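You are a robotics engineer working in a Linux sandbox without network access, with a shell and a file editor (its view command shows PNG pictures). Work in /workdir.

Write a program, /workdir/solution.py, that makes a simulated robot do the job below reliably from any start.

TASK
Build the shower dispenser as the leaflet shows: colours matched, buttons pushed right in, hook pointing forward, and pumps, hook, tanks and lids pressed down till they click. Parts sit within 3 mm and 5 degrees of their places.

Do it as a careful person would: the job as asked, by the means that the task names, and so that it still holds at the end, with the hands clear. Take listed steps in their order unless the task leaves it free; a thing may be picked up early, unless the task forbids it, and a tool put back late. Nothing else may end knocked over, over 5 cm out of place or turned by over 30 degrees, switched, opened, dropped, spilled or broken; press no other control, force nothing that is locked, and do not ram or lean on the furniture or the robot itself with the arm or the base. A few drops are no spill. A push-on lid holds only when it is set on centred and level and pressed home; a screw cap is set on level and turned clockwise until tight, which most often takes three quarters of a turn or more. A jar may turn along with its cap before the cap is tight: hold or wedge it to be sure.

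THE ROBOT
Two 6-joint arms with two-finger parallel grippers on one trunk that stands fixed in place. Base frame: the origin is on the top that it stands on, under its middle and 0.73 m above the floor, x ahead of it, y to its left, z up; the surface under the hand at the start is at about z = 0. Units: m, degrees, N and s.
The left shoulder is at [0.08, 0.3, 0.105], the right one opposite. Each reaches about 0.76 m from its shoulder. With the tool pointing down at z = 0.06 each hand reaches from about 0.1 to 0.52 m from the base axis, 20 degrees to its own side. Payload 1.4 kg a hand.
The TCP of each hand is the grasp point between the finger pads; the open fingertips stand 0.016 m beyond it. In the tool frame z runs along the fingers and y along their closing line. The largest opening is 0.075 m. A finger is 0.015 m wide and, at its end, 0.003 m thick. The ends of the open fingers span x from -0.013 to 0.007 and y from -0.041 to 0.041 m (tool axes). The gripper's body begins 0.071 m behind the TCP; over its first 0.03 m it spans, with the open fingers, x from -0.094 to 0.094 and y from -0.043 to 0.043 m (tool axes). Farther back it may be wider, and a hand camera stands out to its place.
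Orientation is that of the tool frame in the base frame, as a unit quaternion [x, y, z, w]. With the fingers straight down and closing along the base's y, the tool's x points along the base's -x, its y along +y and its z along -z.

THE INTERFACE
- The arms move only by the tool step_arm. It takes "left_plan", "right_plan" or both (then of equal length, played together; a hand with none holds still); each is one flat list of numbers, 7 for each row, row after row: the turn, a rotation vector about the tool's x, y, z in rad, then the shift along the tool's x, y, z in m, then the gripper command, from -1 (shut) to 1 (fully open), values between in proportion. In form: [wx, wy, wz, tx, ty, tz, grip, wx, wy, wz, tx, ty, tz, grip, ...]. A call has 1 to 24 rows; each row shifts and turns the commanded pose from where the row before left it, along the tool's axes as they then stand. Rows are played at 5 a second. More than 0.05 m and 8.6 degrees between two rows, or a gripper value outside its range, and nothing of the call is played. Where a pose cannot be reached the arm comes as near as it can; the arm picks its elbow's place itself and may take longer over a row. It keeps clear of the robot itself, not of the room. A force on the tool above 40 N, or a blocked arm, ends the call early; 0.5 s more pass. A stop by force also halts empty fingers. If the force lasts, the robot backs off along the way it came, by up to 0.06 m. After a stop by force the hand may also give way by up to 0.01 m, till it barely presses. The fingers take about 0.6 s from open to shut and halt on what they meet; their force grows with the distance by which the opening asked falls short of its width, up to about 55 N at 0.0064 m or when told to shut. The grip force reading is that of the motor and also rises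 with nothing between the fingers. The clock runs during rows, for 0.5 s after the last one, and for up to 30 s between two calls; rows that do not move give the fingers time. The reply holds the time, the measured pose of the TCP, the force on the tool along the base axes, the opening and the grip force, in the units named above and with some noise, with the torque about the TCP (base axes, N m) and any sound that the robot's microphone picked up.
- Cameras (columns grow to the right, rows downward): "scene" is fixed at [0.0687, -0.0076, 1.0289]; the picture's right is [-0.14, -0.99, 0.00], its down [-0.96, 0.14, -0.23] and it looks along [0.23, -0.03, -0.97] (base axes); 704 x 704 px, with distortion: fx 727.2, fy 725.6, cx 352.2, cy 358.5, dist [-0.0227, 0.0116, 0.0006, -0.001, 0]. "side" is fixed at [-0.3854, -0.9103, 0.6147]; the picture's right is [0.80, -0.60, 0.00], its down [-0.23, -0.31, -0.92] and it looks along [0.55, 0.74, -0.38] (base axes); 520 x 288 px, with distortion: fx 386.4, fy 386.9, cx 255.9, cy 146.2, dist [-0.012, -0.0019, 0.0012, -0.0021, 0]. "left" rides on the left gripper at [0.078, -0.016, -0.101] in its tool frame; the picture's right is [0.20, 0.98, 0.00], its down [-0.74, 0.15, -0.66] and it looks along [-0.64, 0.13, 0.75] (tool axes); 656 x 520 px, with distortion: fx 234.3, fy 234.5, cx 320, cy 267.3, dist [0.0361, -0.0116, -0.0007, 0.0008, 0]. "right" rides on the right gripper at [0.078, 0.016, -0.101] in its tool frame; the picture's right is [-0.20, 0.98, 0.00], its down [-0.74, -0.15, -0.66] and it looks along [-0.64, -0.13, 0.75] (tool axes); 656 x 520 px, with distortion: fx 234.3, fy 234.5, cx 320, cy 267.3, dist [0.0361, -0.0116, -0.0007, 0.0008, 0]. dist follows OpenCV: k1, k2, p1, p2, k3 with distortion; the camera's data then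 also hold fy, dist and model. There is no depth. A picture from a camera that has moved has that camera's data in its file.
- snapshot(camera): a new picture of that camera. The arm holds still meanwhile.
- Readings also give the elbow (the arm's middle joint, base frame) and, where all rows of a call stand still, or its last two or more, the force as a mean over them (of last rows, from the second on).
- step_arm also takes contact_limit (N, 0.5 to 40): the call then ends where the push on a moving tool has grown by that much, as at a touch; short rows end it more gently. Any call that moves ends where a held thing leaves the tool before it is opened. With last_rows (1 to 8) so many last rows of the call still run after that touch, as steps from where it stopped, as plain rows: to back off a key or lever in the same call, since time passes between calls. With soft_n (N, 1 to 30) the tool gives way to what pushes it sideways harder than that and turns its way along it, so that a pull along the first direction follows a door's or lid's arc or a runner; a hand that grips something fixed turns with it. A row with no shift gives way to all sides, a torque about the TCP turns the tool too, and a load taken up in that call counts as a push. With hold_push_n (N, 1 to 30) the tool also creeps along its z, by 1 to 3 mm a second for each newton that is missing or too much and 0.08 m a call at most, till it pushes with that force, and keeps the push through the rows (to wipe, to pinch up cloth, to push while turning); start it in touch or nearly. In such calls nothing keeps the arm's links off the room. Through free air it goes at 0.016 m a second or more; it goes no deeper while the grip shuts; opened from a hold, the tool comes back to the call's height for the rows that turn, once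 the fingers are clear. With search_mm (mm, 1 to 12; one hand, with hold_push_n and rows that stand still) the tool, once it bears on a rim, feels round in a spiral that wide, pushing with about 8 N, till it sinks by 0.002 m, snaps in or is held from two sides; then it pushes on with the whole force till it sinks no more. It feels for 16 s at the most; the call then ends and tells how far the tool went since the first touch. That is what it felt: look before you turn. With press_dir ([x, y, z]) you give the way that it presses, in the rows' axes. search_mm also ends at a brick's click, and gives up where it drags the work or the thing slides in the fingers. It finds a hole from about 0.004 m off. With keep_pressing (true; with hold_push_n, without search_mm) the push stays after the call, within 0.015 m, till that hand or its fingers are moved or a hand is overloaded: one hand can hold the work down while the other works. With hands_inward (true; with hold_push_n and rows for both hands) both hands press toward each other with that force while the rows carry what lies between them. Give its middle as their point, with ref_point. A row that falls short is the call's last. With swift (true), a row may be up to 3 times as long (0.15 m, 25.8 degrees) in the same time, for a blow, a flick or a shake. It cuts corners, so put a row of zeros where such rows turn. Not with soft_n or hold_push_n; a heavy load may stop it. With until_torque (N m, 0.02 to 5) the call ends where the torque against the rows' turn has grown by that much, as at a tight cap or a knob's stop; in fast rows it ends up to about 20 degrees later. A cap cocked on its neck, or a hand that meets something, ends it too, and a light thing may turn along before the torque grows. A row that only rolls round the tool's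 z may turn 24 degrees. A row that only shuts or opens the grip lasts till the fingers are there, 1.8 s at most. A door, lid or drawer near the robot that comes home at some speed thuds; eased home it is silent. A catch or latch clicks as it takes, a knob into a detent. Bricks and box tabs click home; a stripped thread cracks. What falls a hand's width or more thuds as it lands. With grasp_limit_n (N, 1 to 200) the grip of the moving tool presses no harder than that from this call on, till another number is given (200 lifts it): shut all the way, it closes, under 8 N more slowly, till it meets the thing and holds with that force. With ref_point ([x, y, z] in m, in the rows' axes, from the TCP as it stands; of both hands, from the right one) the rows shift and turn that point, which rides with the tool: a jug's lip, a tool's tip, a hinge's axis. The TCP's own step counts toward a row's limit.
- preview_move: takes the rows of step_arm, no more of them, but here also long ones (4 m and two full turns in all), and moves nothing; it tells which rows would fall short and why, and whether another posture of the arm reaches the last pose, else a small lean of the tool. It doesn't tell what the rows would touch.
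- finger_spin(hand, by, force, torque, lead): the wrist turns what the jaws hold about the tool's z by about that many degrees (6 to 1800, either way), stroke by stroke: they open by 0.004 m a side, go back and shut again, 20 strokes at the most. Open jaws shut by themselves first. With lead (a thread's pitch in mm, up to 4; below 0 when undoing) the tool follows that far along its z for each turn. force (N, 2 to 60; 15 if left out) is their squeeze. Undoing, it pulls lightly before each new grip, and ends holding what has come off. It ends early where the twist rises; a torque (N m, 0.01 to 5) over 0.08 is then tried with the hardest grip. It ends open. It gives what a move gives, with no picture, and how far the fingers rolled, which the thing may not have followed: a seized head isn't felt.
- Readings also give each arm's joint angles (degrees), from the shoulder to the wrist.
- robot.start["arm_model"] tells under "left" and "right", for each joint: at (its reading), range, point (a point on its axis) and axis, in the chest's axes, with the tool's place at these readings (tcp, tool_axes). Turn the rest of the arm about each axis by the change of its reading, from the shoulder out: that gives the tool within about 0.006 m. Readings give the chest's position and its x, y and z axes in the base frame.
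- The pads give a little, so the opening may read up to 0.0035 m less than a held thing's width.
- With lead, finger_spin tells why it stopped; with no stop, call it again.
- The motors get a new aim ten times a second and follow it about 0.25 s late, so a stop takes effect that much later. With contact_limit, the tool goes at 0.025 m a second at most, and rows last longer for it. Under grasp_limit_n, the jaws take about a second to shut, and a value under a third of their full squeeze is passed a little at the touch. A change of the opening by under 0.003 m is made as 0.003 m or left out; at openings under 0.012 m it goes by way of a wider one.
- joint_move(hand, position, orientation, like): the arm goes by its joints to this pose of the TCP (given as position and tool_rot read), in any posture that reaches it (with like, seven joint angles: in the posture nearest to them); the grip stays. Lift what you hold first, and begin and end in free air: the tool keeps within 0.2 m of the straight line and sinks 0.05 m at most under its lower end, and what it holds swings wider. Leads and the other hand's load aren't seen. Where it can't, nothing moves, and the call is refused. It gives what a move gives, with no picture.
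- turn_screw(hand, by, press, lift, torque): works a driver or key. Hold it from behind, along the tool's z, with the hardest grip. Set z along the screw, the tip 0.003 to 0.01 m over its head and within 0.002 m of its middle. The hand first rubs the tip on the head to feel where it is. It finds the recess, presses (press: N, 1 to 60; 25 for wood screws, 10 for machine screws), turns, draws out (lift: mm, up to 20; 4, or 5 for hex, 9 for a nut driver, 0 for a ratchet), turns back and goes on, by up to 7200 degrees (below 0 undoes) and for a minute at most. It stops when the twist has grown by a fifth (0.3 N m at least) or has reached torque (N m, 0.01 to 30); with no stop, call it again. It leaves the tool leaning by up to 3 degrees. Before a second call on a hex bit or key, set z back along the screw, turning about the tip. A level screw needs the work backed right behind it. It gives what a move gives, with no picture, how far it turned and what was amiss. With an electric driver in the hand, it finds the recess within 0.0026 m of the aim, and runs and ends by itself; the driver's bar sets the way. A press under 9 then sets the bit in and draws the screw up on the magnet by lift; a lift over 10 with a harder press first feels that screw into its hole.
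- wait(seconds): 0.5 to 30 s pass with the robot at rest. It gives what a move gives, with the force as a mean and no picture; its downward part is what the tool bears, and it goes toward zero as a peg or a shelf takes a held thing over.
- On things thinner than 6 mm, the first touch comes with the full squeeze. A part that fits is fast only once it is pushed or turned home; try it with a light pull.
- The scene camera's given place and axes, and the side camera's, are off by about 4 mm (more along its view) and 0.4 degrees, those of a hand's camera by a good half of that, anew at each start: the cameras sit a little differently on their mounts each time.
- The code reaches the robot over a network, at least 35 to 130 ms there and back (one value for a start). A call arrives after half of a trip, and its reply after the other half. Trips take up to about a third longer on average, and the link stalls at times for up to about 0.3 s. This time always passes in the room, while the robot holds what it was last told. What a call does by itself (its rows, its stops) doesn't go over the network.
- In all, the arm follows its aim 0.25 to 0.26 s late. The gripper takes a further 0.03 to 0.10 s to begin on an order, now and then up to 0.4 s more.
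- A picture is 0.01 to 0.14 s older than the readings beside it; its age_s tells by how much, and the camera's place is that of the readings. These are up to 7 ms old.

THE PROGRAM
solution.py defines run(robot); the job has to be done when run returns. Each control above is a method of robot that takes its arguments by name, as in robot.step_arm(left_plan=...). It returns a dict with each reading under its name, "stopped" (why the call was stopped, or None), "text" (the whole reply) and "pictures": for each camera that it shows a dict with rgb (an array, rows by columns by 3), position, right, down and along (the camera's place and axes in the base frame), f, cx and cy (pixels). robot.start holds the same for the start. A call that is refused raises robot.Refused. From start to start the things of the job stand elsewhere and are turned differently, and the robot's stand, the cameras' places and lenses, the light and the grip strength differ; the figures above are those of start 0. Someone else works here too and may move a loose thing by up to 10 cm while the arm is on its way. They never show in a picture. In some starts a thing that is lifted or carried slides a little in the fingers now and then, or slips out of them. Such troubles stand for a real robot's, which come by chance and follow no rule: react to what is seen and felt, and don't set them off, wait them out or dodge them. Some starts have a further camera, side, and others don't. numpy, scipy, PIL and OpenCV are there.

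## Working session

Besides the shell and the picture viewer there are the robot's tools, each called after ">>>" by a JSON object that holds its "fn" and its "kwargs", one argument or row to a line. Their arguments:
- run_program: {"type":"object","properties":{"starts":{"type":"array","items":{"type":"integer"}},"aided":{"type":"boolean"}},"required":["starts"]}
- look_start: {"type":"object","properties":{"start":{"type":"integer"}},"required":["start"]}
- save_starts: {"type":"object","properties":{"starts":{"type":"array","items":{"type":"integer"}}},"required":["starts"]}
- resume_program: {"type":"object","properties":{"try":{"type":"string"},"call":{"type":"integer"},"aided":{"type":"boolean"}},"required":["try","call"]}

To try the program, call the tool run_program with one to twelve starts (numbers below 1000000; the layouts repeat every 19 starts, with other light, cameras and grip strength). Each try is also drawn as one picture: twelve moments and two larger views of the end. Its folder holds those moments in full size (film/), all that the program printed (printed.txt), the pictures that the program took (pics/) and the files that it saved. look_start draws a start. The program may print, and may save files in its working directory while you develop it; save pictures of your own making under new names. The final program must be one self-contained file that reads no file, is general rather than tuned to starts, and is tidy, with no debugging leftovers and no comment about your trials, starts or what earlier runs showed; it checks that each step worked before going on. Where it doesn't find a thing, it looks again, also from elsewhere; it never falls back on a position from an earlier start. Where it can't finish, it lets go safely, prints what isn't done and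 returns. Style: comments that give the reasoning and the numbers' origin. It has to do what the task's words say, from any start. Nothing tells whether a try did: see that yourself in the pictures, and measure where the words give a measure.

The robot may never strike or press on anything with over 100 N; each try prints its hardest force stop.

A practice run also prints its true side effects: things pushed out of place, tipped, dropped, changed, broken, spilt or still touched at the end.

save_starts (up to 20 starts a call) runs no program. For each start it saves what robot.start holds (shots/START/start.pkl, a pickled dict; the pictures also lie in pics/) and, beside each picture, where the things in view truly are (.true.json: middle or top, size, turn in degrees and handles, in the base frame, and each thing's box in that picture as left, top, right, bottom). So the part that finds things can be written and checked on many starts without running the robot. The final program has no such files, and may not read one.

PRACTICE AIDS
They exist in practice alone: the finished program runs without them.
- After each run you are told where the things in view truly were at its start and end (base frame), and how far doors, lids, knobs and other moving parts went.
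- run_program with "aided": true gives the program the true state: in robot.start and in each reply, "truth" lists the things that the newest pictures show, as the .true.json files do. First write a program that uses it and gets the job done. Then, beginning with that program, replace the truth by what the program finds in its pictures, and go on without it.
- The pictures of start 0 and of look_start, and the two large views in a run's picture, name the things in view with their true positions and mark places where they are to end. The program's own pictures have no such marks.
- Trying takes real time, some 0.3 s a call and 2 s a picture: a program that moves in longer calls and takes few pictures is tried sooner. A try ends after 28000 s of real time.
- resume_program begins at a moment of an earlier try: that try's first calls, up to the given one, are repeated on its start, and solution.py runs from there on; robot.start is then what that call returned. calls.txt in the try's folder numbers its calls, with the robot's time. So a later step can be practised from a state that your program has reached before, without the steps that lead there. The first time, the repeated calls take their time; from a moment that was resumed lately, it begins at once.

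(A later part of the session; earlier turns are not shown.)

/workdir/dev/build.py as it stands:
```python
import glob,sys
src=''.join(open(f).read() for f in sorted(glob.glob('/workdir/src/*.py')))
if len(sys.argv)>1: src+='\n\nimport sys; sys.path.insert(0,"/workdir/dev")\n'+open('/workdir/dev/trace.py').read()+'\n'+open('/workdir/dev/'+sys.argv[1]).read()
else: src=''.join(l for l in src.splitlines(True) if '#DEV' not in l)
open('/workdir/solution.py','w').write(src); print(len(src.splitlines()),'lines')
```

```bash
cd /workdir/dev; python3 build.py; cmp ../solution.py ../v/plain_026.py && echo plain-same; cat ../src/i_job.py
```

```text
2306 lines
plain-same


# --------------------------------------------------------------------------
# The job.
# --------------------------------------------------------------------------

SURE = 0.5   # the body scores 0.6 to 0.9 where it is truly found,
HELD = 0.37  # and a part in the fingers 0.4 or more
WORKSPACE = ([-140, -120, 0], [150, 130, 100])  # nothing is laid aside before or behind the body
ALOFT = [box([100, -900, 0], [900, 900, 125])]  # kept clear while tall parts may stand anywhere


class Job:
    def __init__(self, robot):
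        self.robot, self.bench, self.rng = robot, Bench(), np.random.default_rng(0)
        self.arms = [Arm(robot, hand) for hand in SIDE]
        for arm, other in zip(self.arms, self.arms[::-1]):
            arm.neighbour = other.outline(other.parked)
        self.scene = given_pose(robot.start["pictures"]["scene"])
        self.searches = self.setbacks = 0

    # ----- Getting about

    def boxes(self, arm, *without):
        return self.bench.obstacles(*without) + [one for other in self.arms if other is not arm
                                                 for one in other.outline(other.q)]

    def move(self, arm, goal, extra=()):
        boxes, load = self.boxes(arm) + list(extra), arm.load()
        for _ in range(3):
            way = route(arm.wanted, goal, lambda q: arm.gaps(q, arm.opening, boxes, load), self.rng)
            if way is not None:
                return arm.travel(way[1:])
        raise Trouble(f"the {arm.hand} arm finds no free way")

    def clear_start(self):
        """The fingers may start round the top of a standing tank: first straight up."""
        for arm in self.arms:
            lifts = arm.solve(shift(np.arange(0, 0.05, 0.005)[:, None] * Z) @ arm.tool())
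            arm.follow(lifts[limit_gap(lifts) >= min(limit_gap(arm.q), DEG) - 1e-6])
            arm.travel([READY, arm.parked])

    def viewpoints(self, arm, target, count, extra=()):
        """Postures, unlike each other, that show a point to the hand's camera from 15 to 28 cm."""
        draws = self.rng.normal(size=(8000, 7))
        along = unit(draws[:, :3] * [0.6, 0.6, 0.2] + [0.4, 0, -1])
        right = unit(np.cross(along, draws[:, 3:6]))
        eye = target - along * self.rng.uniform(0.15, 0.28, (len(draws), 1))
        # The fingers fill the picture's lower half, so the point is put above the middle.
        cameras = rigid(np.stack([right, np.cross(along, right), along], -1), eye) @ about(X, -0.3 + 0.08 * draws[:, 6])
        q = arm.solve(cameras @ inverse(arm.mount))
        in_sight = box_gaps(np.linspace(eye, target, 20, axis=1), 0, self.bench.fixtures()).min(-1) > 0
        q = q[in_sight & (limit_gap(q) > 8 * DEG)]
        q = q[arm.gaps(q, FULL_GAP, self.boxes(arm) + list(extra)).min(-1) > 0.03]
        if not len(q):
            return []
        chosen = [q[length(q - np.median(q, 0)).argmin()]]
        while len(chosen) < count:
            chosen.append(q[length((q[:, None] - chosen) * LEVER).min(1).argmax()])
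        return chosen

    # ----- Looking

    def picture(self, camera):
        return self.robot.snapshot(camera=camera)["pictures"][camera]

    @staticmethod
    def hold_view(arm, view, tool):
        """Put a hand's view at a pose of its tool, with the fingers and their load in the way."""
        view.pose, view.solids = tool @ arm.mount, placed(finger_shape(arm.gap), tool)
        if arm.part is not None:
            view.solids += placed(arm.part.shape, tool @ inverse(arm.grasp), 3 * MM)

    def register(self, arm, view):
        """Correct what is known of an arm's errors by the bench in its camera's view."""
        sigma, best = arm.uncertainty(), None
        near = np.clip(1.5 * sigma, spread(0.5, 2), spread(1.5, 6))  # how far one fit reaches
        lost = (sigma > near).any()
        for attempt in range(40 if lost else 6):
            errors = self.rng.multivariate_normal(np.zeros(15), arm.doubt) * min(attempt / 4, 1)
            tool = arm.tool() @ twist(arm.slopes() @ errors + near * self.rng.normal(size=6) * (attempt > 0))
            self.hold_view(arm, view, tool)
            found = self.bench.locate(view, near, tool)
            if found.count > (40 if lost else 12) and (best is None or found.merit > best[0].merit):
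                best = found, self.bench.body @ inverse(found.pose) @ tool
            if best is not None and best[0].score > SURE + 0.15:
                break
        # Seen from low down, the body's shaded front scores 0.4. That will do where little is in doubt.
        good = best is not None and best[0].score > (SURE if lost or best[0].count < 60 else 0.37)
        if good:
            self.hold_view(arm, view, best[1])
            found = self.bench.locate(view, spread(0.5, 2), best[1])
            arm.learn(self.bench.body @ inverse(found.pose) @ best[1], found.weight)
        self.hold_view(arm, view, arm.tool())
        return good

    def look(self, arm, doubtful=False):
        view = View(self.picture(arm.hand), arm.mount)
        self.register(arm, view)
        if arm.part is not None:
            self.find_in_hand(arm, view, doubtful)
        return view

    def find_in_hand(self, arm, view, doubtful):
        """Between flat pads a part can only slide, and turn about the closing line."""
        tool, solids, chrome = arm.tool(), self.bench.solids(), arm.part.shape.chrome
        view.solids = placed(finger_shape(arm.gap), tool)
        # Glare may wash a face's colour out, and chrome shows only faint steps in brightness.
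        view.blind = np.maximum(view.blind, 0.8 if chrome else 0.6)
        guess, pads = tool @ inverse(arm.grasp), tool @ shift(PAD * Z)

        def near(pose, degrees, millimetres):
            sigma = spread([0.6, degrees, 0.6], [millimetres, 0.4, millimetres])
            return fit([view], arm.part.shape, pose, sigma, pads, solids)

        def lead(one):
            """The farther a part would have slipped, the better it must fit there."""
            far, turn = apart(inverse(guess) @ pads, inverse(one.pose) @ pads)
            need = (0.08 if chrome else 0.04) + (far / MM + turn / DEG) * (0.001 if doubtful else 0.005)
            return min(one.score - best.score, (one.merit - best.merit) / best.count) - need

        best = near(guess, 0.4 if chrome else 1.3, 1.2)  # mirror images would turn chrome by 2 degrees a look
        # It may have been taken askew, or have slipped; but the few edges of a hidden part fit anything.
        in_sight = best.count > 0.6 * len(view.edges(arm.part.shape, guess)[0])
        if in_sight:
            angles = np.arange(-45, 46, 5) if doubtful or best.score < SURE + 0.05 else np.arange(-12, 13, 3)
            spots = self.rng.normal(size=(len(angles), 3)) * 4 * MM
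            if best.score < HELD:  # then the pads may be on any spot of it
                angles = np.tile(angles, 9)
                anywhere = self.rng.uniform(-1, 1, (len(angles) - len(spots), 3)) * arm.part.kind.half
                spots = np.vstack([spots, carry(inverse(pads) @ guess, anywhere)])
            slipped = pads @ about(Y, angles * DEG) @ shift(-spots * [1, 0, 1]) @ inverse(pads)
            rough = sorted((near(one @ guess, 4, 5) for one in slipped), key=lead)
            found = max((near(one.pose, 3, 2.5) for one in rough[-4:]), key=lead)
            if found.score > SURE and lead(found) > 0:
                best = found
        self.debug = best  #DEV
        if best.score > HELD:
            arm.grasp, arm.unseen = inverse(best.pose) @ tool, 0
        else:
            arm.unseen += in_sight
        self.hold_view(arm, view, tool)

    def calibrate(self, arm):
        """Find the camera's place by the fingers, then the arm's errors by the body."""
        # Until then the hand may be 3 cm off, so it stays above the tallest part.
        mount, fingers, good = arm.mount, [], 0
        for q in self.viewpoints(arm, self.bench.body[:3, 3] + (DECK + 1) * MM * Z, 8, ALOFT):
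            self.move(arm, q, ALOFT)
            picture = self.picture(arm.hand)
            fingers.append(View(picture, mount))
            found = fit(fingers, finger_shape(arm.gap), np.eye(4), spread(0.25, [1.7, 1.7, 3]), mount)
            arm.mount = inverse(found.pose) @ mount
            good += self.register(arm, View(picture, mount))
            if good == 4:
                return self.move(arm, arm.parked, ALOFT)
        raise Trouble(f"the {arm.hand} camera does not find the dispenser body")

    def scene_view(self):
        view = View(self.picture("scene"), self.scene)
        for arm in self.arms:
            for pose, half in arm.outline(arm.q):  # an elbow may be 2 cm from where it is read
                view.foreign |= view.outline(box_corners(pose, half + 20 * MM))
        return view

    def find_bench(self):
        view = self.scene_view()
        if not self.bench.find_body(view):
            raise Trouble("the dispenser body is not to be seen")
        # The body, standing level on the table, fixes the frame that all else is measured in.
        found = self.bench.locate(view, spread(0.5, [5, 5, 8]), view.pose)
        self.scene = view.pose = self.bench.body @ inverse(found.pose) @ view.pose
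        self.bench.find_surroundings(view)

    def park(self, but=None):
        for arm in self.arms:
            if arm is not but and not arm.is_parked():
                self.move(arm, arm.parked)

    def survey(self):
        self.park()
        view = self.scene_view()
        self.bench.review(view, False)
        return view

    def look_at(self, spot, number=1, extra=()):
        """The view from one of a spot's viewpoints, with the nearer hand that has any."""
        for arm in sorted(self.arms, key=lambda arm: length(arm.stand - spot)):
            self.park(but=arm)
            for q in self.viewpoints(arm, spot, number, extra)[-1:]:
                self.move(arm, q, extra)
                if arm.opening < FULL_GAP:
                    arm.set_fingers(FULL_GAP)
                yield self.look(arm)
                return

    def search(self, wanted):
        """Seek parts with the hands' cameras, each time from other sides."""
        bench, scene = self.bench, self.survey()
        self.searches += 1
        # One that has been handled may have dropped into its seat, or beside it.
        for part in (part for part in wanted if part.handled and part.pose is None):
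            for seat in bench.seats(part):
                face = seat[:3, 3] - 1.1 * seat[:3, :3] @ part.kind.nose
                there = [(seat @ pose, half) for pose, half in part.kind.boxes]
                for view in self.look_at(face, self.searches, ALOFT + there):
                    found = bench.in_seat(view, part, seat)
                    if found.score - bench.mistrust(part, seat) > 0.35 and found.count > 12:
                        part.seat, part.pose = seat, found.pose
            if part.pose is None:
                bench.on_top(scene, part)
        # The board is gone over in ten fields, first those that the scene camera sees least of.
        fields = carry(bench.body, np.mgrid[-80:66:145, -300:301:150, 25:26].reshape(3, -1).T * MM)
        around = np.mgrid[-70:71:14, -70:71:14, 0:1].reshape(3, -1).T * MM
        for field in sorted(fields, key=lambda field: scene.sees(field + around, bench.solids()).mean()):
            if any(part.pose is None for part in wanted):
                for view in self.look_at(field, self.searches, ALOFT):
                    bench.review(view, True)

    def lose(self, part, why):
        if part.pose is not None:
            self.bench.ghosts.append((part.kind.name, part.pose[:3, 3]))
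        part.pose = part.seat = None
        raise Trouble(f"the {part.name} {why}")

    # ----- Taking and putting

    def hover(self, arm, station, tool, load=NO_LOAD):
        """A pose over another in which the arm has room to come and go."""
        poses = shift((station.clear(tool) + np.arange(0, 0.1, 0.01)[:, None]) * station.out) @ tool
        q = arm.solve(poses)
        within = np.minimum.accumulate(limit_gap(q)) > 2 * DEG
        within[0] = True
        room = arm.gaps(q[within], arm.opening, station.boxes, load).min(-1)
        return poses[np.minimum(room, 20 * MM).argmax()]

    @staticmethod
    @contextlib.contextmanager
    def way_out(arm, *poses):
        """At close quarters, trouble first takes the hand back by these poses."""
        try:
            yield
        except Trouble:
            with contextlib.suppress(Trouble):
                arm.ease()
                if arm.part is None and arm.opening == 0 and arm.gap > 3 * MM:
                    arm.set_fingers(arm.gap + OPENING)
            for pose in poses:
                with contextlib.suppress(Trouble):
                    arm.glide(pose, 5 * MM)
            raise

    def fetch(self, plan):
        """Bring a hand over the part, look again, and plan again until the hand is in place."""
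        part, arm = plan.part, None
        for _ in range(5):
            cost, chosen, tool, number, here = plan.pick(near=arm)
            if not np.isfinite(cost):
                raise Trouble(f"there is no way to take the {part.name}")
            width, off = part.kind.widths[number], inverse(chosen.tool()) @ tool
            if chosen is arm and across(off[:3, 3], arm.tool()[2, :3]) < 15 * MM \
                    and length(untwist(off)[:3]) < 15 * DEG:
                break
            arm = chosen
            self.park(but=arm)
            arm.opening = here.opening(arm, tool, width)
            self.move(arm, arm.solve(self.hover(arm, here, tool)))
            if part in self.bench.review(self.look(arm), True):
                self.lose(part, "is not where it was")
        else:
            raise Trouble(f"the {part.name} looks different each time")

        arm.opening = here.opening(arm, tool, width)
        with self.way_out(arm, shift(here.clear(tool) * Z) @ tool):
            arm.settle(shift((here.clear(tool) - 15 * MM) * Z) @ tool, 15 * MM * Z, Z, PAD * Z, 1.3 * MM)
            arm.glide(tool, 6 * MM)
            miss = untwist(inverse(tool) @ arm.tool())
            arm.set_fingers(0)
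            if not -5 * MM < arm.gap - width < 3 * MM:
                raise Trouble(f"the fingers did not close on the {part.name}")
            if part.kind is BUTTON and width > 30 * MM:  # the pads give by 0.7 mm
                felt = (36 if arm.gap < 36.3 * MM else 38) * MM
                part.pose = part.pose @ turns(4)[int(abs(felt - width) > MM)]
                part.bias, width = 1, felt
            # The pads centre and square the part, so only the rest of the miss stays.
            arm.grasp = inverse(part.pose) @ tool @ twist(miss * [0, 1, 0, 1, 0, 1])
            arm.part, arm.width, arm.taken_at, arm.unseen, arm.landings = part, width, tool, 0, 0
            part.pose, part.held, part.handled = None, True, True
            arm.glide(self.hover(arm, here, tool, arm.load()))
< truncated lines 292-334 >
...arm.landings < 3 else arm.nose_in
        with self.way_out(arm, shift(station.clear(tool) * Z) @ tool):
            lower(shift(8 * MM * Z) @ tool, 8 * MM)
            lower(shift(-2 * MM * Z) @ tool, 3 * MM)
            self.let_go(arm, station)
        part.pose = station.pose

    def insert(self, arm, station):
        """Peck at the seat until the part sinks in: line it up, go in lightly, else lift it off."""
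        part, kind, out, pose = arm.part, arm.part.kind, station.out, station.pose
        clearance = station.depth + 3 * MM
        back = station.lead[0] - out * clearance
        back *= min(1, 14 * MM / length(back))
        side = np.cross(out, station.seat[:3, 1])
        clicks, grasp = arm.clicks, arm.grasp
        with self.way_out(arm, *(shift(np.vstack([out * clearance, station.lead])) @ pose @ grasp)):
            for lead in station.lead[-2::-1]:
                arm.glide(shift(lead) @ pose @ grasp)
            for peck in range(9):
                # Should the camera mislead, later pecks go round its aim, 137 degrees apart.
                nudge = spin(out * peck * 137 * DEG)[:3, :3] @ side * 0.4 * kind.slack * max(peck - 1, 0) ** 0.5
                goal = shift(nudge) @ pose
                for _ in range(3):
                    gate = shift(out * clearance) @ goal @ arm.grasp
                    nose = carry(inverse(arm.grasp), kind.nose[None])[0]
                    arm.settle(gate, back, out, nose, 0.4 * kind.slack)
                    self.check_hold(arm, grasp)
                    aside = arm.aside(shift(out * clearance) @ goal @ arm.grasp, out, nose)
                    if aside < 0.6 * kind.slack:
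                        break
                if aside > 2 * kind.slack:
                    raise Trouble(f"the {part.name} cannot be lined up")
                if self.sink(arm, station, goal @ arm.grasp, nose):
                    part.seat, part.presses, part.felt = station.seat, 0, 0
                    self.let_go(arm, station)
                    if arm.clicks > clicks and kind is not BUTTON:
                        part.arrive()
                    return
                arm.glide(shift(out * clearance) @ goal @ arm.grasp, 4 * MM)
            raise Trouble(f"the {part.name} does not go into its seat")

    def sink(self, arm, station, goal, nose):
        """Go in with a few newtons. Tells whether the part is deep enough to stay."""
        def short():
            end = carry(arm.tool() @ inverse(arm.grasp), kind.nose[None]) - carry(station.pose, kind.nose[None])
            return end[0] @ station.out

        kind = arm.part.kind
        arm.nose_in(goal, 2.5 * MM)
        for force in (4, 7, 10) if kind is LID else (4, 7):  # a lid is a tight fit from the start
            # A button that has caught at the mouth would wedge there and lift the light body.
            if short() > 2 * MM and (kind is not BUTTON or short() < station.depth - 6 * MM):
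                arm.bear(goal, -station.out, nose, force * slanted(-station.out))
        arm.ease()
        self.check_hold(arm, arm.grasp)
        beside = arm.aside(station.pose @ arm.grasp, station.out, carry(inverse(arm.grasp), kind.nose[None])[0])
        return station.depth - short() > kind.stays and beside < kind.slack + 2.5 * MM

    def check_hold(self, arm, grasp):
        """Look. The room at a seat was reckoned for a grasp, and does not allow for another."""
        self.look(arm)
        far, turn = apart(grasp, arm.grasp)
        if far > 6 * MM or turn > 9 * DEG or arm.unseen > 1:
            raise Trouble(f"the {arm.part.name} has shifted in the fingers")

    # ----- Pressing home

    def measure(self, part, view):
        """By how much a part stands proud of its seat."""
        found = self.bench.in_seat(view, part, part.seat)
        self.debug = found  #DEV
        if found.score > 0.3:
            part.pose = found.pose
        elif found.count > 12 and part.kind is not HOOK:  # that one is too faint to be sure of
            self.lose(part, "is not in its seat")
        return (part.seat[:3, 3] - part.pose[:3, 3]) @ part.seat[:3, :3] @ part.kind.way

    def best_push(self, part):
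        """An arm that is out already is worth something."""
        return min((Push(arm, part.kind, part.seat, self.bench.obstacles(part)) for arm in self.arms),
                   key=lambda push: push.cost + 0.5 * push.arm.is_parked())

    def press(self, part):
        """Look how a part sits, and push it in harder step by step until it clicks."""
        push = self.best_push(part)
        if not np.isfinite(push.cost):
            raise Trouble(f"there is no room to press the {part.name}")
        arm, slides = push.arm, part.kind is BUTTON
        self.park(but=arm)
        arm.opening = push.gap + 5 * MM * (push.gap > 0)
        self.move(arm, arm.solve(push.before(push.rise)))
        proud = max(self.measure(part, self.look(arm)), 0)
        # A button has no catch: it is home if it is seen there after a push. The camera
        # errs by about 1 mm, so the more pushes there were, the more is put down to that.
        if slides and part.presses and proud < min(1 + part.presses / 2, 2.8) * MM:
            return part.arrive()
        if not slides and part.presses > 2 and max(proud, part.felt) < 2.8 * MM:
            print(f"The {part.name} is down, but no click was heard.")
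            return part.arrive()
        # The task allows 5 degrees, and the push may turn a tank by 2 more.
        caught = part.kind in (TANK, LID) and part.presses > 1 and part.felt > 3.5 * MM
        if caught or abs(part.askew()) > 3.2 * DEG and not part.presses and part.attempts < 8:
            part.seat = None
            return self.convey(Plan(self.bench, self.arms, part, keep_free=[]))
        part.presses += 1
        # The robot stops at a reading of 40 N, to which some 46 N are commanded.
        forces = LIGHT * np.linspace(0.6, min(part.presses, 3), 2) if slides else (10, 18, 25, 31, 37, 43, 49)
        clicks = arm.clicks
        try:
            with self.way_out(arm, push.before(push.rise)):
                arm.settle(push.before(push.rise - 18 * MM if push.width else proud + 5 * MM),
                           -15 * MM * push.way, push.way, push.point, 1.2 * MM)
                if push.width:
                    arm.glide(push.before(proud), 5 * MM)
                    arm.set_fingers(0)
                    if arm.gap < push.width - 6 * MM:
                        self.lose(part, "is not felt in its seat")
                arm.nose_in(push.tool, 3 * MM)
                for force in forces:
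                    if arm.clicks == clicks or part.jolted:  # then the click may be of the part beneath
                        beyond = arm.bear(push.tool, push.way, push.point, force * slanted(push.way))
                        part.felt = -beyond if force == forces[0] else part.felt
                        if beyond > (6 + force / 4) * MM:  # the arm flexes by 0.12 mm for each newton
                            self.lose(part, "is not felt in its seat")
                arm.ease()
                if push.width:
                    arm.set_fingers(push.gap)
                arm.glide(push.before(push.rise), 6 * MM)
            if part.kind is TANK:
                self.measure(part, self.look(arm))
        finally:
            if arm.clicks > clicks and part.seat is not None and not slides:
                part.arrive()

    def inspect(self):
        """The later work may have jolted a button, as nothing holds them in."""
        for view in self.look_at(carry(self.bench.body, np.array([[-60, BAY["pink"], 50]]) * MM)[0]):
            for part in self.bench.of(BUTTON):
                part.home, part.presses = False, 0
                if self.measure(part, view) < 1.8 * MM:
                    part.arrive()

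    # ----- The order of work

    def pursue(self, plan, cost):
        """Follow a plan; or first lay a neighbour aside or shove the part clear, if that comes cheaper."""
        part, choices = plan.part, [(min(cost, 99) + plan.part.attempts, self.convey, plan)]
        if choices[0][0] < 4 * REGRASP + 1:
            return self.convey(plan)
        places = np.array([part.pose] + self.bench.seats(part))[:, :3, 3] * [1, 1, 0]
        keep_free = [box([-100, -100, 0], [100, 100, 100], shift(place)) for place in places]
        keep_free.append(box(*WORKSPACE, self.bench.body))
        barred = slice(1) if np.isfinite(plan.held).any() else slice(1, None)  # its own place, or its seats
        for other in self.bench.others(part):
            distances = length(places - other.pose[:3, 3] * [1, 1, 0])
            if other.seat is None and distances.min() < 0.15:
                eased = Plan(self.bench, self.arms, part, plan.keep_free, other).pick()[0]
                if (distances[barred] < 0.12).any():  # it may be one of two that are in the way
                    eased = min(eased, 50 + 100 * distances[barred].min())
                if eased + REGRASP < cost:
                    aside = Plan(self.bench, self.arms, other, keep_free)
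                    choices.append((eased + REGRASP + aside.pick()[0], self.convey, aside))
        if min(choice[0] for choice in choices) > SHOVE + REGRASP:
            cost, *stroke = plan.shove()
            choices.append((cost + SHOVE, self.shove, part, *stroke))
        _, action, *arguments = min(choices, key=lambda choice: choice[0])
        action(*arguments)

    def advance(self, waiting):
        """Bring one of the parts of the present step nearer to being home."""
        for part in waiting:
            if part.seat is not None:
                part.attempts += 1
                return self.press(part)
        self.survey()
        if any(part.pose is None for part in waiting):
            self.search(waiting)
            if any(part.seat is not None for part in waiting):
                return
        plans = [Plan(self.bench, self.arms, part) for part in waiting if part.pose is not None]
        if not plans:
            raise Trouble(f"the {waiting[0].name} is not to be found")
        # Between two others, the middle tank would have little room and be hard to see: it goes first.
        cost, plan = min(((plan.pick()[0], plan) for plan in plans),
                         key=lambda one: one[0] + one[1].part.attempts - 4 * (one[1].part.name == "pink tank"))
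        plan.part.attempts += 1
        if not np.isfinite(cost) and plan.part.attempts % 2:  # it may lie otherwise than it seems from afar
            for view in self.look_at(plan.part.pose[:3, 3], plan.part.attempts // 2 + 1, ALOFT):
                if plan.part in self.bench.review(view, True):
                    self.lose(plan.part, "is not where it seemed to be")
            return
        self.pursue(plan, cost)

    def convey(self, plan):
        for _ in range(4):
            if self.deliver(plan, self.fetch(plan)) in plan.goals:
                break
            plan = Plan(self.bench, self.arms, plan.part, plan.keep_free)

    def make_way(self, part):
        """Lay a part aside if the tanks, once they stand, would bar the hands from it."""
        if part.pose is not None and part.seat is None:
            tanks = box([-20, -78, DECK], [35, 104, 170], self.bench.body)
            fixed = self.bench.obstacles(*(other for other in self.bench.parts if other.seat is None))
            now, later = (Station(part.kind, part.pose, fixed + more).costs(self.arms).min() for more in ([], [tanks]))
            if later > min(now, SHOVE) + 2 * REGRASP:
                plan = Plan(self.bench, self.arms, part, [box(*WORKSPACE, self.bench.body)])
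                self.pursue(plan, plan.pick()[0])

    def recover(self):
        """Empty the hands: what has slipped out is looked for anew, what is held is laid down."""
        for arm in self.arms:
            part = arm.part
            if part is not None and arm.gap < arm.width - 6 * MM:
                arm.part, part.held = None, False
            elif part is not None:
                self.bench.review(self.look(arm), True)
                self.deliver(Plan(self.bench, self.arms, part, keep_free=[]), arm)

    def heed_pops(self):
        """A pop does not tell which catch has let go, so all that can be got at are pressed again."""
        for arm in self.arms:
            for part in self.bench.uppermost() if arm.pops else ():
                part.home, part.jolted, part.presses = False, True, 0 if part.kind is BUTTON else 2
            arm.pops = 0

    def attempt(self, step, *arguments):
        """Tells whether a step went well. After many setbacks the job is given up."""
        try:
            self.recover()
            step(*arguments)
            return True
        except Exception as trouble:  # also a refused call, or sums that fail on an odd picture
            self.report(trouble)
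            self.setbacks += 1
            if self.setbacks > 30:
                raise Trouble("there were too many setbacks") from trouble
            return False

    def persist(self, step, *arguments):
        while not self.attempt(step, *arguments):
            pass

    def undone(self, steps=STEPS):
        self.heed_pops()
        return [part for kind in steps for part in self.bench.of(kind) if not part.home]

    def build(self, steps):
        """Work on the earliest of these steps that is not done."""
        while undone := self.undone(steps):
            waiting = [part for part in undone if part.kind is undone[0].kind]
            if min(part.attempts for part in waiting) > 15:
                raise Trouble(f"the {waiting[0].name} does not go home")
            self.attempt(self.advance, waiting)

    def begin(self):
        self.clear_start()
        self.persist(self.find_bench)
        for arm in self.arms:
            self.persist(self.calibrate, arm)
        self.attempt(self.search, self.bench.parts)  # what is not known cannot be steered clear of

    def work(self):
        self.begin()
        self.build(STEPS[:STEPS.index(TANK)])
        for part in 3 * self.bench.parts:  # again, in case of a setback or a neighbour in the way
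            self.attempt(self.make_way, part)
        self.build(STEPS)
        self.attempt(self.inspect)
        self.build(STEPS)

    def finish(self):
        """Lay down what is still held, take the hands clear, and tell how the work stands."""
        for step in (self.recover, self.recover, self.park, self.park) if self.bench.body is not None else ():
            with contextlib.suppress(Trouble, self.robot.Refused):
                step()
        undone = ", ".join(part.name for part in self.undone())
        print(f"Not done: {undone}." if undone else "All parts are in their places.")

    def report(self, trouble):
        print(f"Setback: {trouble}.")


def run(robot):
    job = Job(robot)
    try:
        job.work()
    except Trouble as trouble:
        print(f"Stopped, as {trouble}.")
    finally:
        job.finish()
```

```bash
cd /workdir; cat src/f_bench.py
```

```text
# --------------------------------------------------------------------------
# The bench: where everything is, as far as the pictures have shown it.
# --------------------------------------------------------------------------

BODY, LEAFLET = body_shape(), leaflet_shape()
LEAFLET_LEAN = about(Y, 30 * DEG)
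BOARD = ([-136, -347, 0], [144, 373, BOARD_TOP])
# The scene camera's pole, which leans back from its foot, and the arms' feet and columns.
POLE = [box([-50, -50, 0], [50, 50, 45]), box([-40, -40, 0], [40, 40, 110]),
        box([-30, -30, 0], [30, 30, 700], shift(0.08 * Z) @ about(Y, -25 * DEG))]
STANDS = [box([x0, 300 * side - wide, 0], [x1, 300 * side + wide, z]) for side in (1, -1)
          for x0, x1, wide, z in ((18, 102, 112, 52), (22, 98, 38, 100))]
LEVEL = spread([0.3, 0.3, 4], [3, 3, 0.3])  # how unsure a part is that lies flat,
TIPPED = spread([7, 7, 4], [3, 3, 4])       # and one that may lean on something
FOUND = 0.42                                # true fits score 0.5 to 0.9, false ones under 0.35
FAINT = 0.28                                # enough, in glare or blur, where a part is expected


def box_corners(pose, half):
    return carry(pose, block(-half, half))


class Bench:
    def __init__(self):
        self.body, self.leaflet, self.clutter = None, None, []
        self.ghosts = []  # kinds and places that a close look has shown to be empty
        self.parts = [Part(PUMP) for _ in COLOURS] + [Part(HOOK)] + [
            Part(kind, colour) for kind in (BUTTON, TANK, LID) for colour in COLOURS]

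    # ----- What is where

    def of(self, kind):
        return [part for part in self.parts if part.kind is kind]

    def others(self, *without):
        return [part for part in self.parts if part.pose is not None and part not in without]

    def ground(self):
        return [box([-500, -900, -50], [900, 900, 0]), box(*BOARD, self.body)]

    def fixtures(self):
        body = [([FRONT, -111, 0], [40.5, 111, DECK]), ([36.5, -85, 0], [40.5, 107, PLATE_TOP]),
                ([-52, 88, 0], [53, 122, 20]), ([-52, -122, 0], [53, -88, 20])]  # the last two: its jig
        if self.leaflet is None:  # then all that is behind the board is kept clear
            leaflet = box([0, -400, 0], [150, 400, 304], self.body @ shift(0.16 * X) @ LEAFLET_LEAN)
        else:
            leaflet = box([-5, -210, 0], [150, 210, 304], self.leaflet)
        return [box(*corners, self.body) for corners in body] + [leaflet] + POLE + STANDS + self.clutter

    def obstacles(self, *without):
        """Every box, the table and the board first."""
        return self.ground() + self.fixtures() + [one for part in self.others(*without)
                                                  for one in part.boxes()]

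    def solids(self, *without):
        """What may hide a part."""
        return placed(BODY, self.body) + [one for part in self.others(*without)
                                          for one in placed(part.shape, part.pose)]

    def height(self, points):
        """Of the ground under these points."""
        local = carry(inverse(self.body), np.atleast_2d(points))[:, :2] / MM
        return ((local > BOARD[0][:2]) & (local < BOARD[1][:2])).all(1) * BOARD_TOP * MM

    def seats(self, part):
        """The free places where this part belongs."""
        for tank in self.of(TANK):  # a lid misses its tank if their headings differ by 3 degrees
            if part.kind is LID and tank.colour == part.colour and tank.home:
                return [tank.pose @ shift(LID.seat - TANK.seat)]
        columns = [BAY[part.colour]] if part.colour else BAY.values() if part.kind is PUMP else [0]
        seats = [self.body @ shift(part.kind.seat + y * MM * Y) for y in columns]
        taken = [other.seat for other in self.parts if other.seat is not None and other is not part]
        return [seat for seat in seats if not any(np.allclose(seat, one) for one in taken)]

    def uppermost(self):
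        """The parts in seats that no other one sits on."""
        seated = [part for part in self.parts if part.seat is not None]
        steps = [[other.seat[:3, 3] - part.seat[:3, 3] for other in seated] for part in seated]
        return [part for part, row in zip(seated, steps) if not any(z > MM > np.hypot(x, y) for x, y, z in row)]

    # ----- Finding things

    def find_body(self, view):
        """Its pink stripe is tried on every pink patch of about that size."""
        stripe, fits = np.array([-29.5, BAY["pink"], DECK]) * MM, []
        for points, area in view.blobs("pink", stripe[2], np.ones(view.size[::-1], np.uint8)):
            if 200 < area / MM ** 2 < 1200:
                poses = shift(points.mean(0)) @ turns(120) @ shift(-stripe)
                fits += [fit([view], BODY, pose, spread([0.1, 0.1, 2], [4, 4, 3]))
                         for pose in sweep(view, BODY, poses, (6 * MM, 6 * MM))[:1]]
        best = max(fits, key=lambda one: one.score, default=None)
        if best is not None and best.score > FOUND:
            heading = np.arctan2(best.pose[1, 0], best.pose[0, 0])
            self.body = shift(best.pose[:3, 3] * [1, 1, 0]) @ about(Z, heading)
        return self.body is not None

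    def locate(self, view, sigma, frame):
        """Correct a view's pose by the body and the parts that are home in it."""
        home = [part for part in self.parts if part.home]
        shape = BODY.joined((part.shape, inverse(self.body) @ part.pose) for part in home)
        rest = [one for part in self.others(*home) for one in placed(part.shape, part.pose)]
        return fit([view], shape, self.body, sigma, frame, rest)

    def find_surroundings(self, view):
        """The leaflet, somewhere behind the board, and the cloth beside it."""
        poses = self.body @ shift(0.18 * X) @ about(Z, np.arange(-24, 25, 2) * DEG) @ LEAFLET_LEAN
        fits = [fit([view], LEAFLET, pose, spread([0.1, 0.5, 1.5], [5, 5, 0.3]), solids=self.solids())
                for pose in sweep(view, LEAFLET, poses, (0.06, 0.18), self.solids())[:2]]
        best = max(fits, key=lambda one: one.score, default=None)
        if best is not None and best.score > 0.3:
            self.leaflet = best.pose
        for points, area in view.blobs("yellow", 0.025, self.work_area(view)):
            if area > 0.06 ** 2:
                middle, size, angle = cv2.minAreaRect(points[:, :2].astype(np.float32))
                # Its ragged, soft fringe may be brushed; the heap is up to 7 cm high.
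                self.clutter.append((shift([*middle, 0.03]) @ about(Z, angle * DEG),
                                     np.r_[np.multiply(size, 0.4), 0.03]))

    def work_area(self, view):
        middle = self.body[1, 3]
        return view.outline(block([0.03, middle - 0.62, 0], [0.68, middle + 0.62, 0.001]))

    def unexplained(self, view):
        """The pixels of the work area that no known thing covers."""
        known = [box_corners(*one) for one in self.fixtures()[:2] + STANDS]
        known += [part.corners() for part in self.others()]
        if self.leaflet is not None:
            known.append(carry(self.leaflet, LEAFLET.corners))
        covered = np.max([view.outline(corners) for corners in known], 0)
        return self.work_area(view) & (1 - cv2.dilate(covered, np.ones((3, 3), np.uint8)))

    def lay(self, view, part, pose):
        """Move a pose along the line of sight until the part just touches the ground."""
        ray = pose[:3, 3] - view.pose[:3, 3]
        points = carry(pose, np.vstack([part.shape.points, part.shape.corners]))
        return shift(ray * (self.height(points) - points[:, 2]).max() / min(ray[2], -0.03)) @ pose

    def level(self, view, part, guess):
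        """The pose nearest to a guess in which a part lies flat, along the line of sight."""
        up = guess[:3, :3] @ part.kind.nearest_rest(guess)[0]
        righting = spin(unit(np.cross(up, Z)) * np.arccos(min(up[2], 1)))
        flat = shift(guess[:3, 3]) @ righting @ rigid(guess[:3, :3])
        ray, lowest = flat[:3, 3] - view.pose[:3, 3], carry(flat, part.shape.corners)[:, 2].min()
        # It lies on the ground under its middle, unless it would then reach well into the board.
        for ground in (self.height(flat[:3, 3])[0], BOARD_TOP * MM):
            pose = shift(ray * (ground - lowest) / min(ray[2], -0.03)) @ flat
            if self.height(carry(pose, 0.75 * part.shape.corners)).max() <= ground:
                break
        return pose

    def over_edge(self, part, pose):
        """The way off the board, if a part lies across its edge or within 6 mm outside it."""
        beyond = (carry(inverse(self.body) @ pose, part.shape.corners)[:, None, :2] / MM
                  - np.array(BOARD)[:, :2]) * [[-1], [1]]
        if beyond.max() > 0 and beyond.max((1, 2)).min() < 6:
            return self.body[:3, :3] @ [-X, -Y, X, Y][beyond.max(0).argmax()]

    def may_lean(self, part, pose):
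        balls = part.kind.balls
        touching = box_gaps(carry(pose, balls[:, :3]), balls[:, 3], self.obstacles(part)[2:]).min() < 0
        return touching or self.over_edge(part, pose) is not None

    def refit(self, view, part, guess):
        """Fit a loose part near a guess: lying flat, unless leaning explains it better."""
        solids, level = self.solids(part), self.level(view, part, guess)
        if carry(guess, part.shape.corners)[:, 2].min() > (DECK - 20) * MM:  # it is up on the body
            return fit([view], part.shape, guess, spread(3, 2), solids=solids)
        flat = fit([view], part.shape, level, LEVEL, solids=solids)
        if part.kind in (PUMP, HOOK, TANK):  # most of their edges fit just as well the wrong way round
            support = [view.support(part.shape, flat.pose @ flip, solids) for flip in FLIPS]
            if max(support) > support[0] + 4:
                flip = FLIPS[np.argmax(support)]
                guess, level = guess @ flip, flat.pose @ flip
                flat = fit([view], part.shape, level, LEVEL, solids=solids)
        if not self.may_lean(part, flat.pose):
            return flat
        starts, outward = [guess], self.over_edge(part, flat.pose)
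        if outward is not None:
            tilts = about(np.cross(Z, outward), np.array([10, 20, 30]) * DEG)
            starts += [self.lay(view, part, shift(flat.pose[:3, 3]) @ tilt @ rigid(flat.pose[:3, :3]))
                       for tilt in tilts]
        rough = (fit([view], part.shape, start, TIPPED, solids=solids) for start in starts)
        tipped = max((fit([view], part.shape, self.lay(view, part, one.pose), spread(2, [1.5, 1.5, 0.7]), solids=solids)
                      for one in rough), key=lambda one: one.merit)
        # A part across the board's edge is as likely to lean as not, and one that leant will still do so.
        lead = -0.03 if apart(level, guess)[1] > 6 * DEG else 0.12 if outward is None else 0.03
        return tipped if tipped.score > flat.score + lead else flat

    def mistrust(self, part, pose):
        """What is taken off a fit's score for an odd rest, and where such a part was sought in vain."""
        ghosts = sum(name == part.kind.name and length(place - pose[:3, 3]) < 0.02 for name, place in self.ghosts)
        return 0.15 * ghosts + np.interp(part.kind.nearest_rest(pose)[1], (0, 0.1, 6), (0, 0.05, 0.1))

    def in_seat(self, view, part, seat):
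        """The best fit of a part anywhere along its way into a seat."""
        kind, out = part.kind, -seat[:3, :3] @ part.kind.way
        if kind is HOOK:  # chrome on the white deck has no look of its own
            view.blind = np.ones_like(view.blind)
        sigma, solids = spread(1.5, 0.6 + 3 * abs(kind.way)), self.solids(part)
        return max((fit([view], part.shape, shift(out * proud) @ seat, sigma, solids=solids)
                    for proud in np.arange(0, kind.travel, 5 * MM)), key=lambda one: one.merit)

    def on_top(self, view, part):
        """Look for a part that may have fallen onto the deck or onto the tanks."""
        kind, solids, fits = part.kind, self.solids(part), []
        tanks = [tank.corners()[:, 2].max() for tank in self.of(TANK) if tank.seat is not None]
        known = [(BODY, self.body)] + [(other.shape, other.pose) for other in self.others(part)]
        for level in [DECK * MM] + tanks[:1]:
            for rest, period, _ in kind.rests:
                poses = self.body @ shift(level * Z) @ kind.lying(rest, period, 10)
                for pose in sweep(view, part.shape, poses, (0.04, 0.11))[:2]:
                    found = fit([view], part.shape, pose, spread([5, 5, 4], [3, 3, 2]), solids=solids)
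                    # Edges that it would hide, and that are seen all the same, speak against it.
                    hidden = sum(view.support(*one, []) - view.support(*one, placed(part.shape, found.pose))
                                 for one in known)
                    found.score -= self.mistrust(part, found.pose) + max(hidden, 0) / max(found.count, 1)
                    fits.append(found)
        best = max(fits, key=lambda one: one.merit, default=None)
        self.debug = best  #DEV
        if best is not None and best.score > FOUND + 0.05 and best.merit > 8:
            part.pose = best.pose

    def candidates(self, view, part, allowed):
        """Fits of a part to the unexplained patches of its colour, likeliest first."""
        kind, solids, fits = part.kind, self.solids(part), []
        face = np.prod(np.sort(2 * kind.half)[1:])
        if not part.colour:  # the arms have black and grey pieces too
            allowed = allowed & (1 - view.foreign)
        # Pale wood is nearly grey, so grey must be beyond doubt. A standing pump shows little black.
        looks = [(part.colour, 0.5)] if part.colour else [("grey", 0.75)] + [("black", 0.5)] * (kind is PUMP)
        for points, area in (blob for look, least in looks
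                             for blob in view.blobs(look, BOARD_TOP * MM + kind.half.min(), allowed, least)):
            if not 0.08 < area / face < 6:
                continue
            span = np.minimum(np.ptp(points[:, :2], axis=0) / 3 + kind.half.max() / 2, 0.055)
            under = self.height(points.mean(0))[0]
            for rest, period, _ in (one for one in kind.rests if one[2] < 1 or part.handled):
                poses = kind.lying(rest, period, 10)
                spot = view.at_height(view.project(points.mean(0)), under + poses[0, 2, 3])[0]
                for pose in sweep(view, part.shape, shift([*spot[:2], under]) @ poses, span, solids)[:2]:
                    found = fit([view], part.shape, pose, LEVEL, solids=solids)
                    found.score -= self.mistrust(part, found.pose)
                    fits.append(found)
        return sorted(fits, key=lambda one: -one.merit)

    def find_parts(self, view):
        """Look for the parts that have no place. Large ones go first and hide their pixels."""
        tried = {}
        for part in sorted(self.parts, key=lambda part: -np.ptp(part.kind.corners, axis=0).prod()):
            if part.pose is not None or part.held:
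                continue
            allowed = self.unexplained(view)
            if part.name not in tried:
                tried[part.name] = self.candidates(view, part, allowed)
            fits = [one for one in tried[part.name] if one.count > 12
                    and sample(allowed, view.project(one.pose[None, None, :3, 3])).all()]
            fits = [self.refit(view, part, one.pose) for one in fits[:3] if one.merit >= 0.7 * fits[0].merit]
            for one in fits:
                one.score -= self.mistrust(part, one.pose)
            best = max(fits, key=lambda one: one.merit, default=None)
            if best is not None and best.score > FOUND and best.merit > 8:
                part.pose = best.pose
            part.debug = [round(one.score, 2) for one in fits]  #DEV

    def review(self, view, close):
        """Check the loose parts in plain sight. Returns those that are nowhere in this view."""
        doubtful = []
        for part in [part for part in self.others() if part.seat is None]:
            sight = view.sees(carry(part.pose, part.shape.points), self.solids(part)).mean()
            if sight < 0.6 or close and length(part.pose[:3, 3] - view.pose[:3, 3]) > 0.28:
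                continue
            found = self.refit(view, part, part.pose)
            if close and part.kind is BUTTON:  # only from close by can its 38 mm be told from its 36 mm
                turned = self.refit(view, part, part.pose @ turns(4)[1])
                if turned.score > found.score + part.bias:
                    found = turned
                part.bias = max(part.bias, 0.08)
            if close and part.kind is LID and abs(found.pose[2, 2]) > 0.8:  # or which way up a lid is
                turned = self.refit(view, part, found.pose @ FLIPS[1])
                if turned.score > found.score + (-0.1 if found.pose[2, 2] < 0 else 0.13 if part.handled else 1):
                    found = turned
            part.debug = found.score  #DEV
            if found.score > FAINT and (close or apart(found.pose, part.pose)[0] > 5 * MM):
                part.pose = found.pose
            # While a tank is missing, what passes for its button may be its label.
            suspect = part.kind is BUTTON and any(tank.colour == part.colour and tank.pose is None
                                                  and not tank.held for tank in self.of(TANK))
            if found.score < FOUND or suspect:
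                doubtful.append((part, part.pose, found.score))
                part.pose = None
        self.find_parts(view)
        doubtful = [(part, pose, score) for part, pose, score in doubtful if part.pose is None]
        for part, pose, _ in doubtful:
            if box_gaps(pose[None, :3, 3], 0, self.obstacles()[2:]).min() > 0:  # not inside something else
                part.pose = pose
        return [part for part, _, score in doubtful if score <= FAINT or part.pose is None]
```

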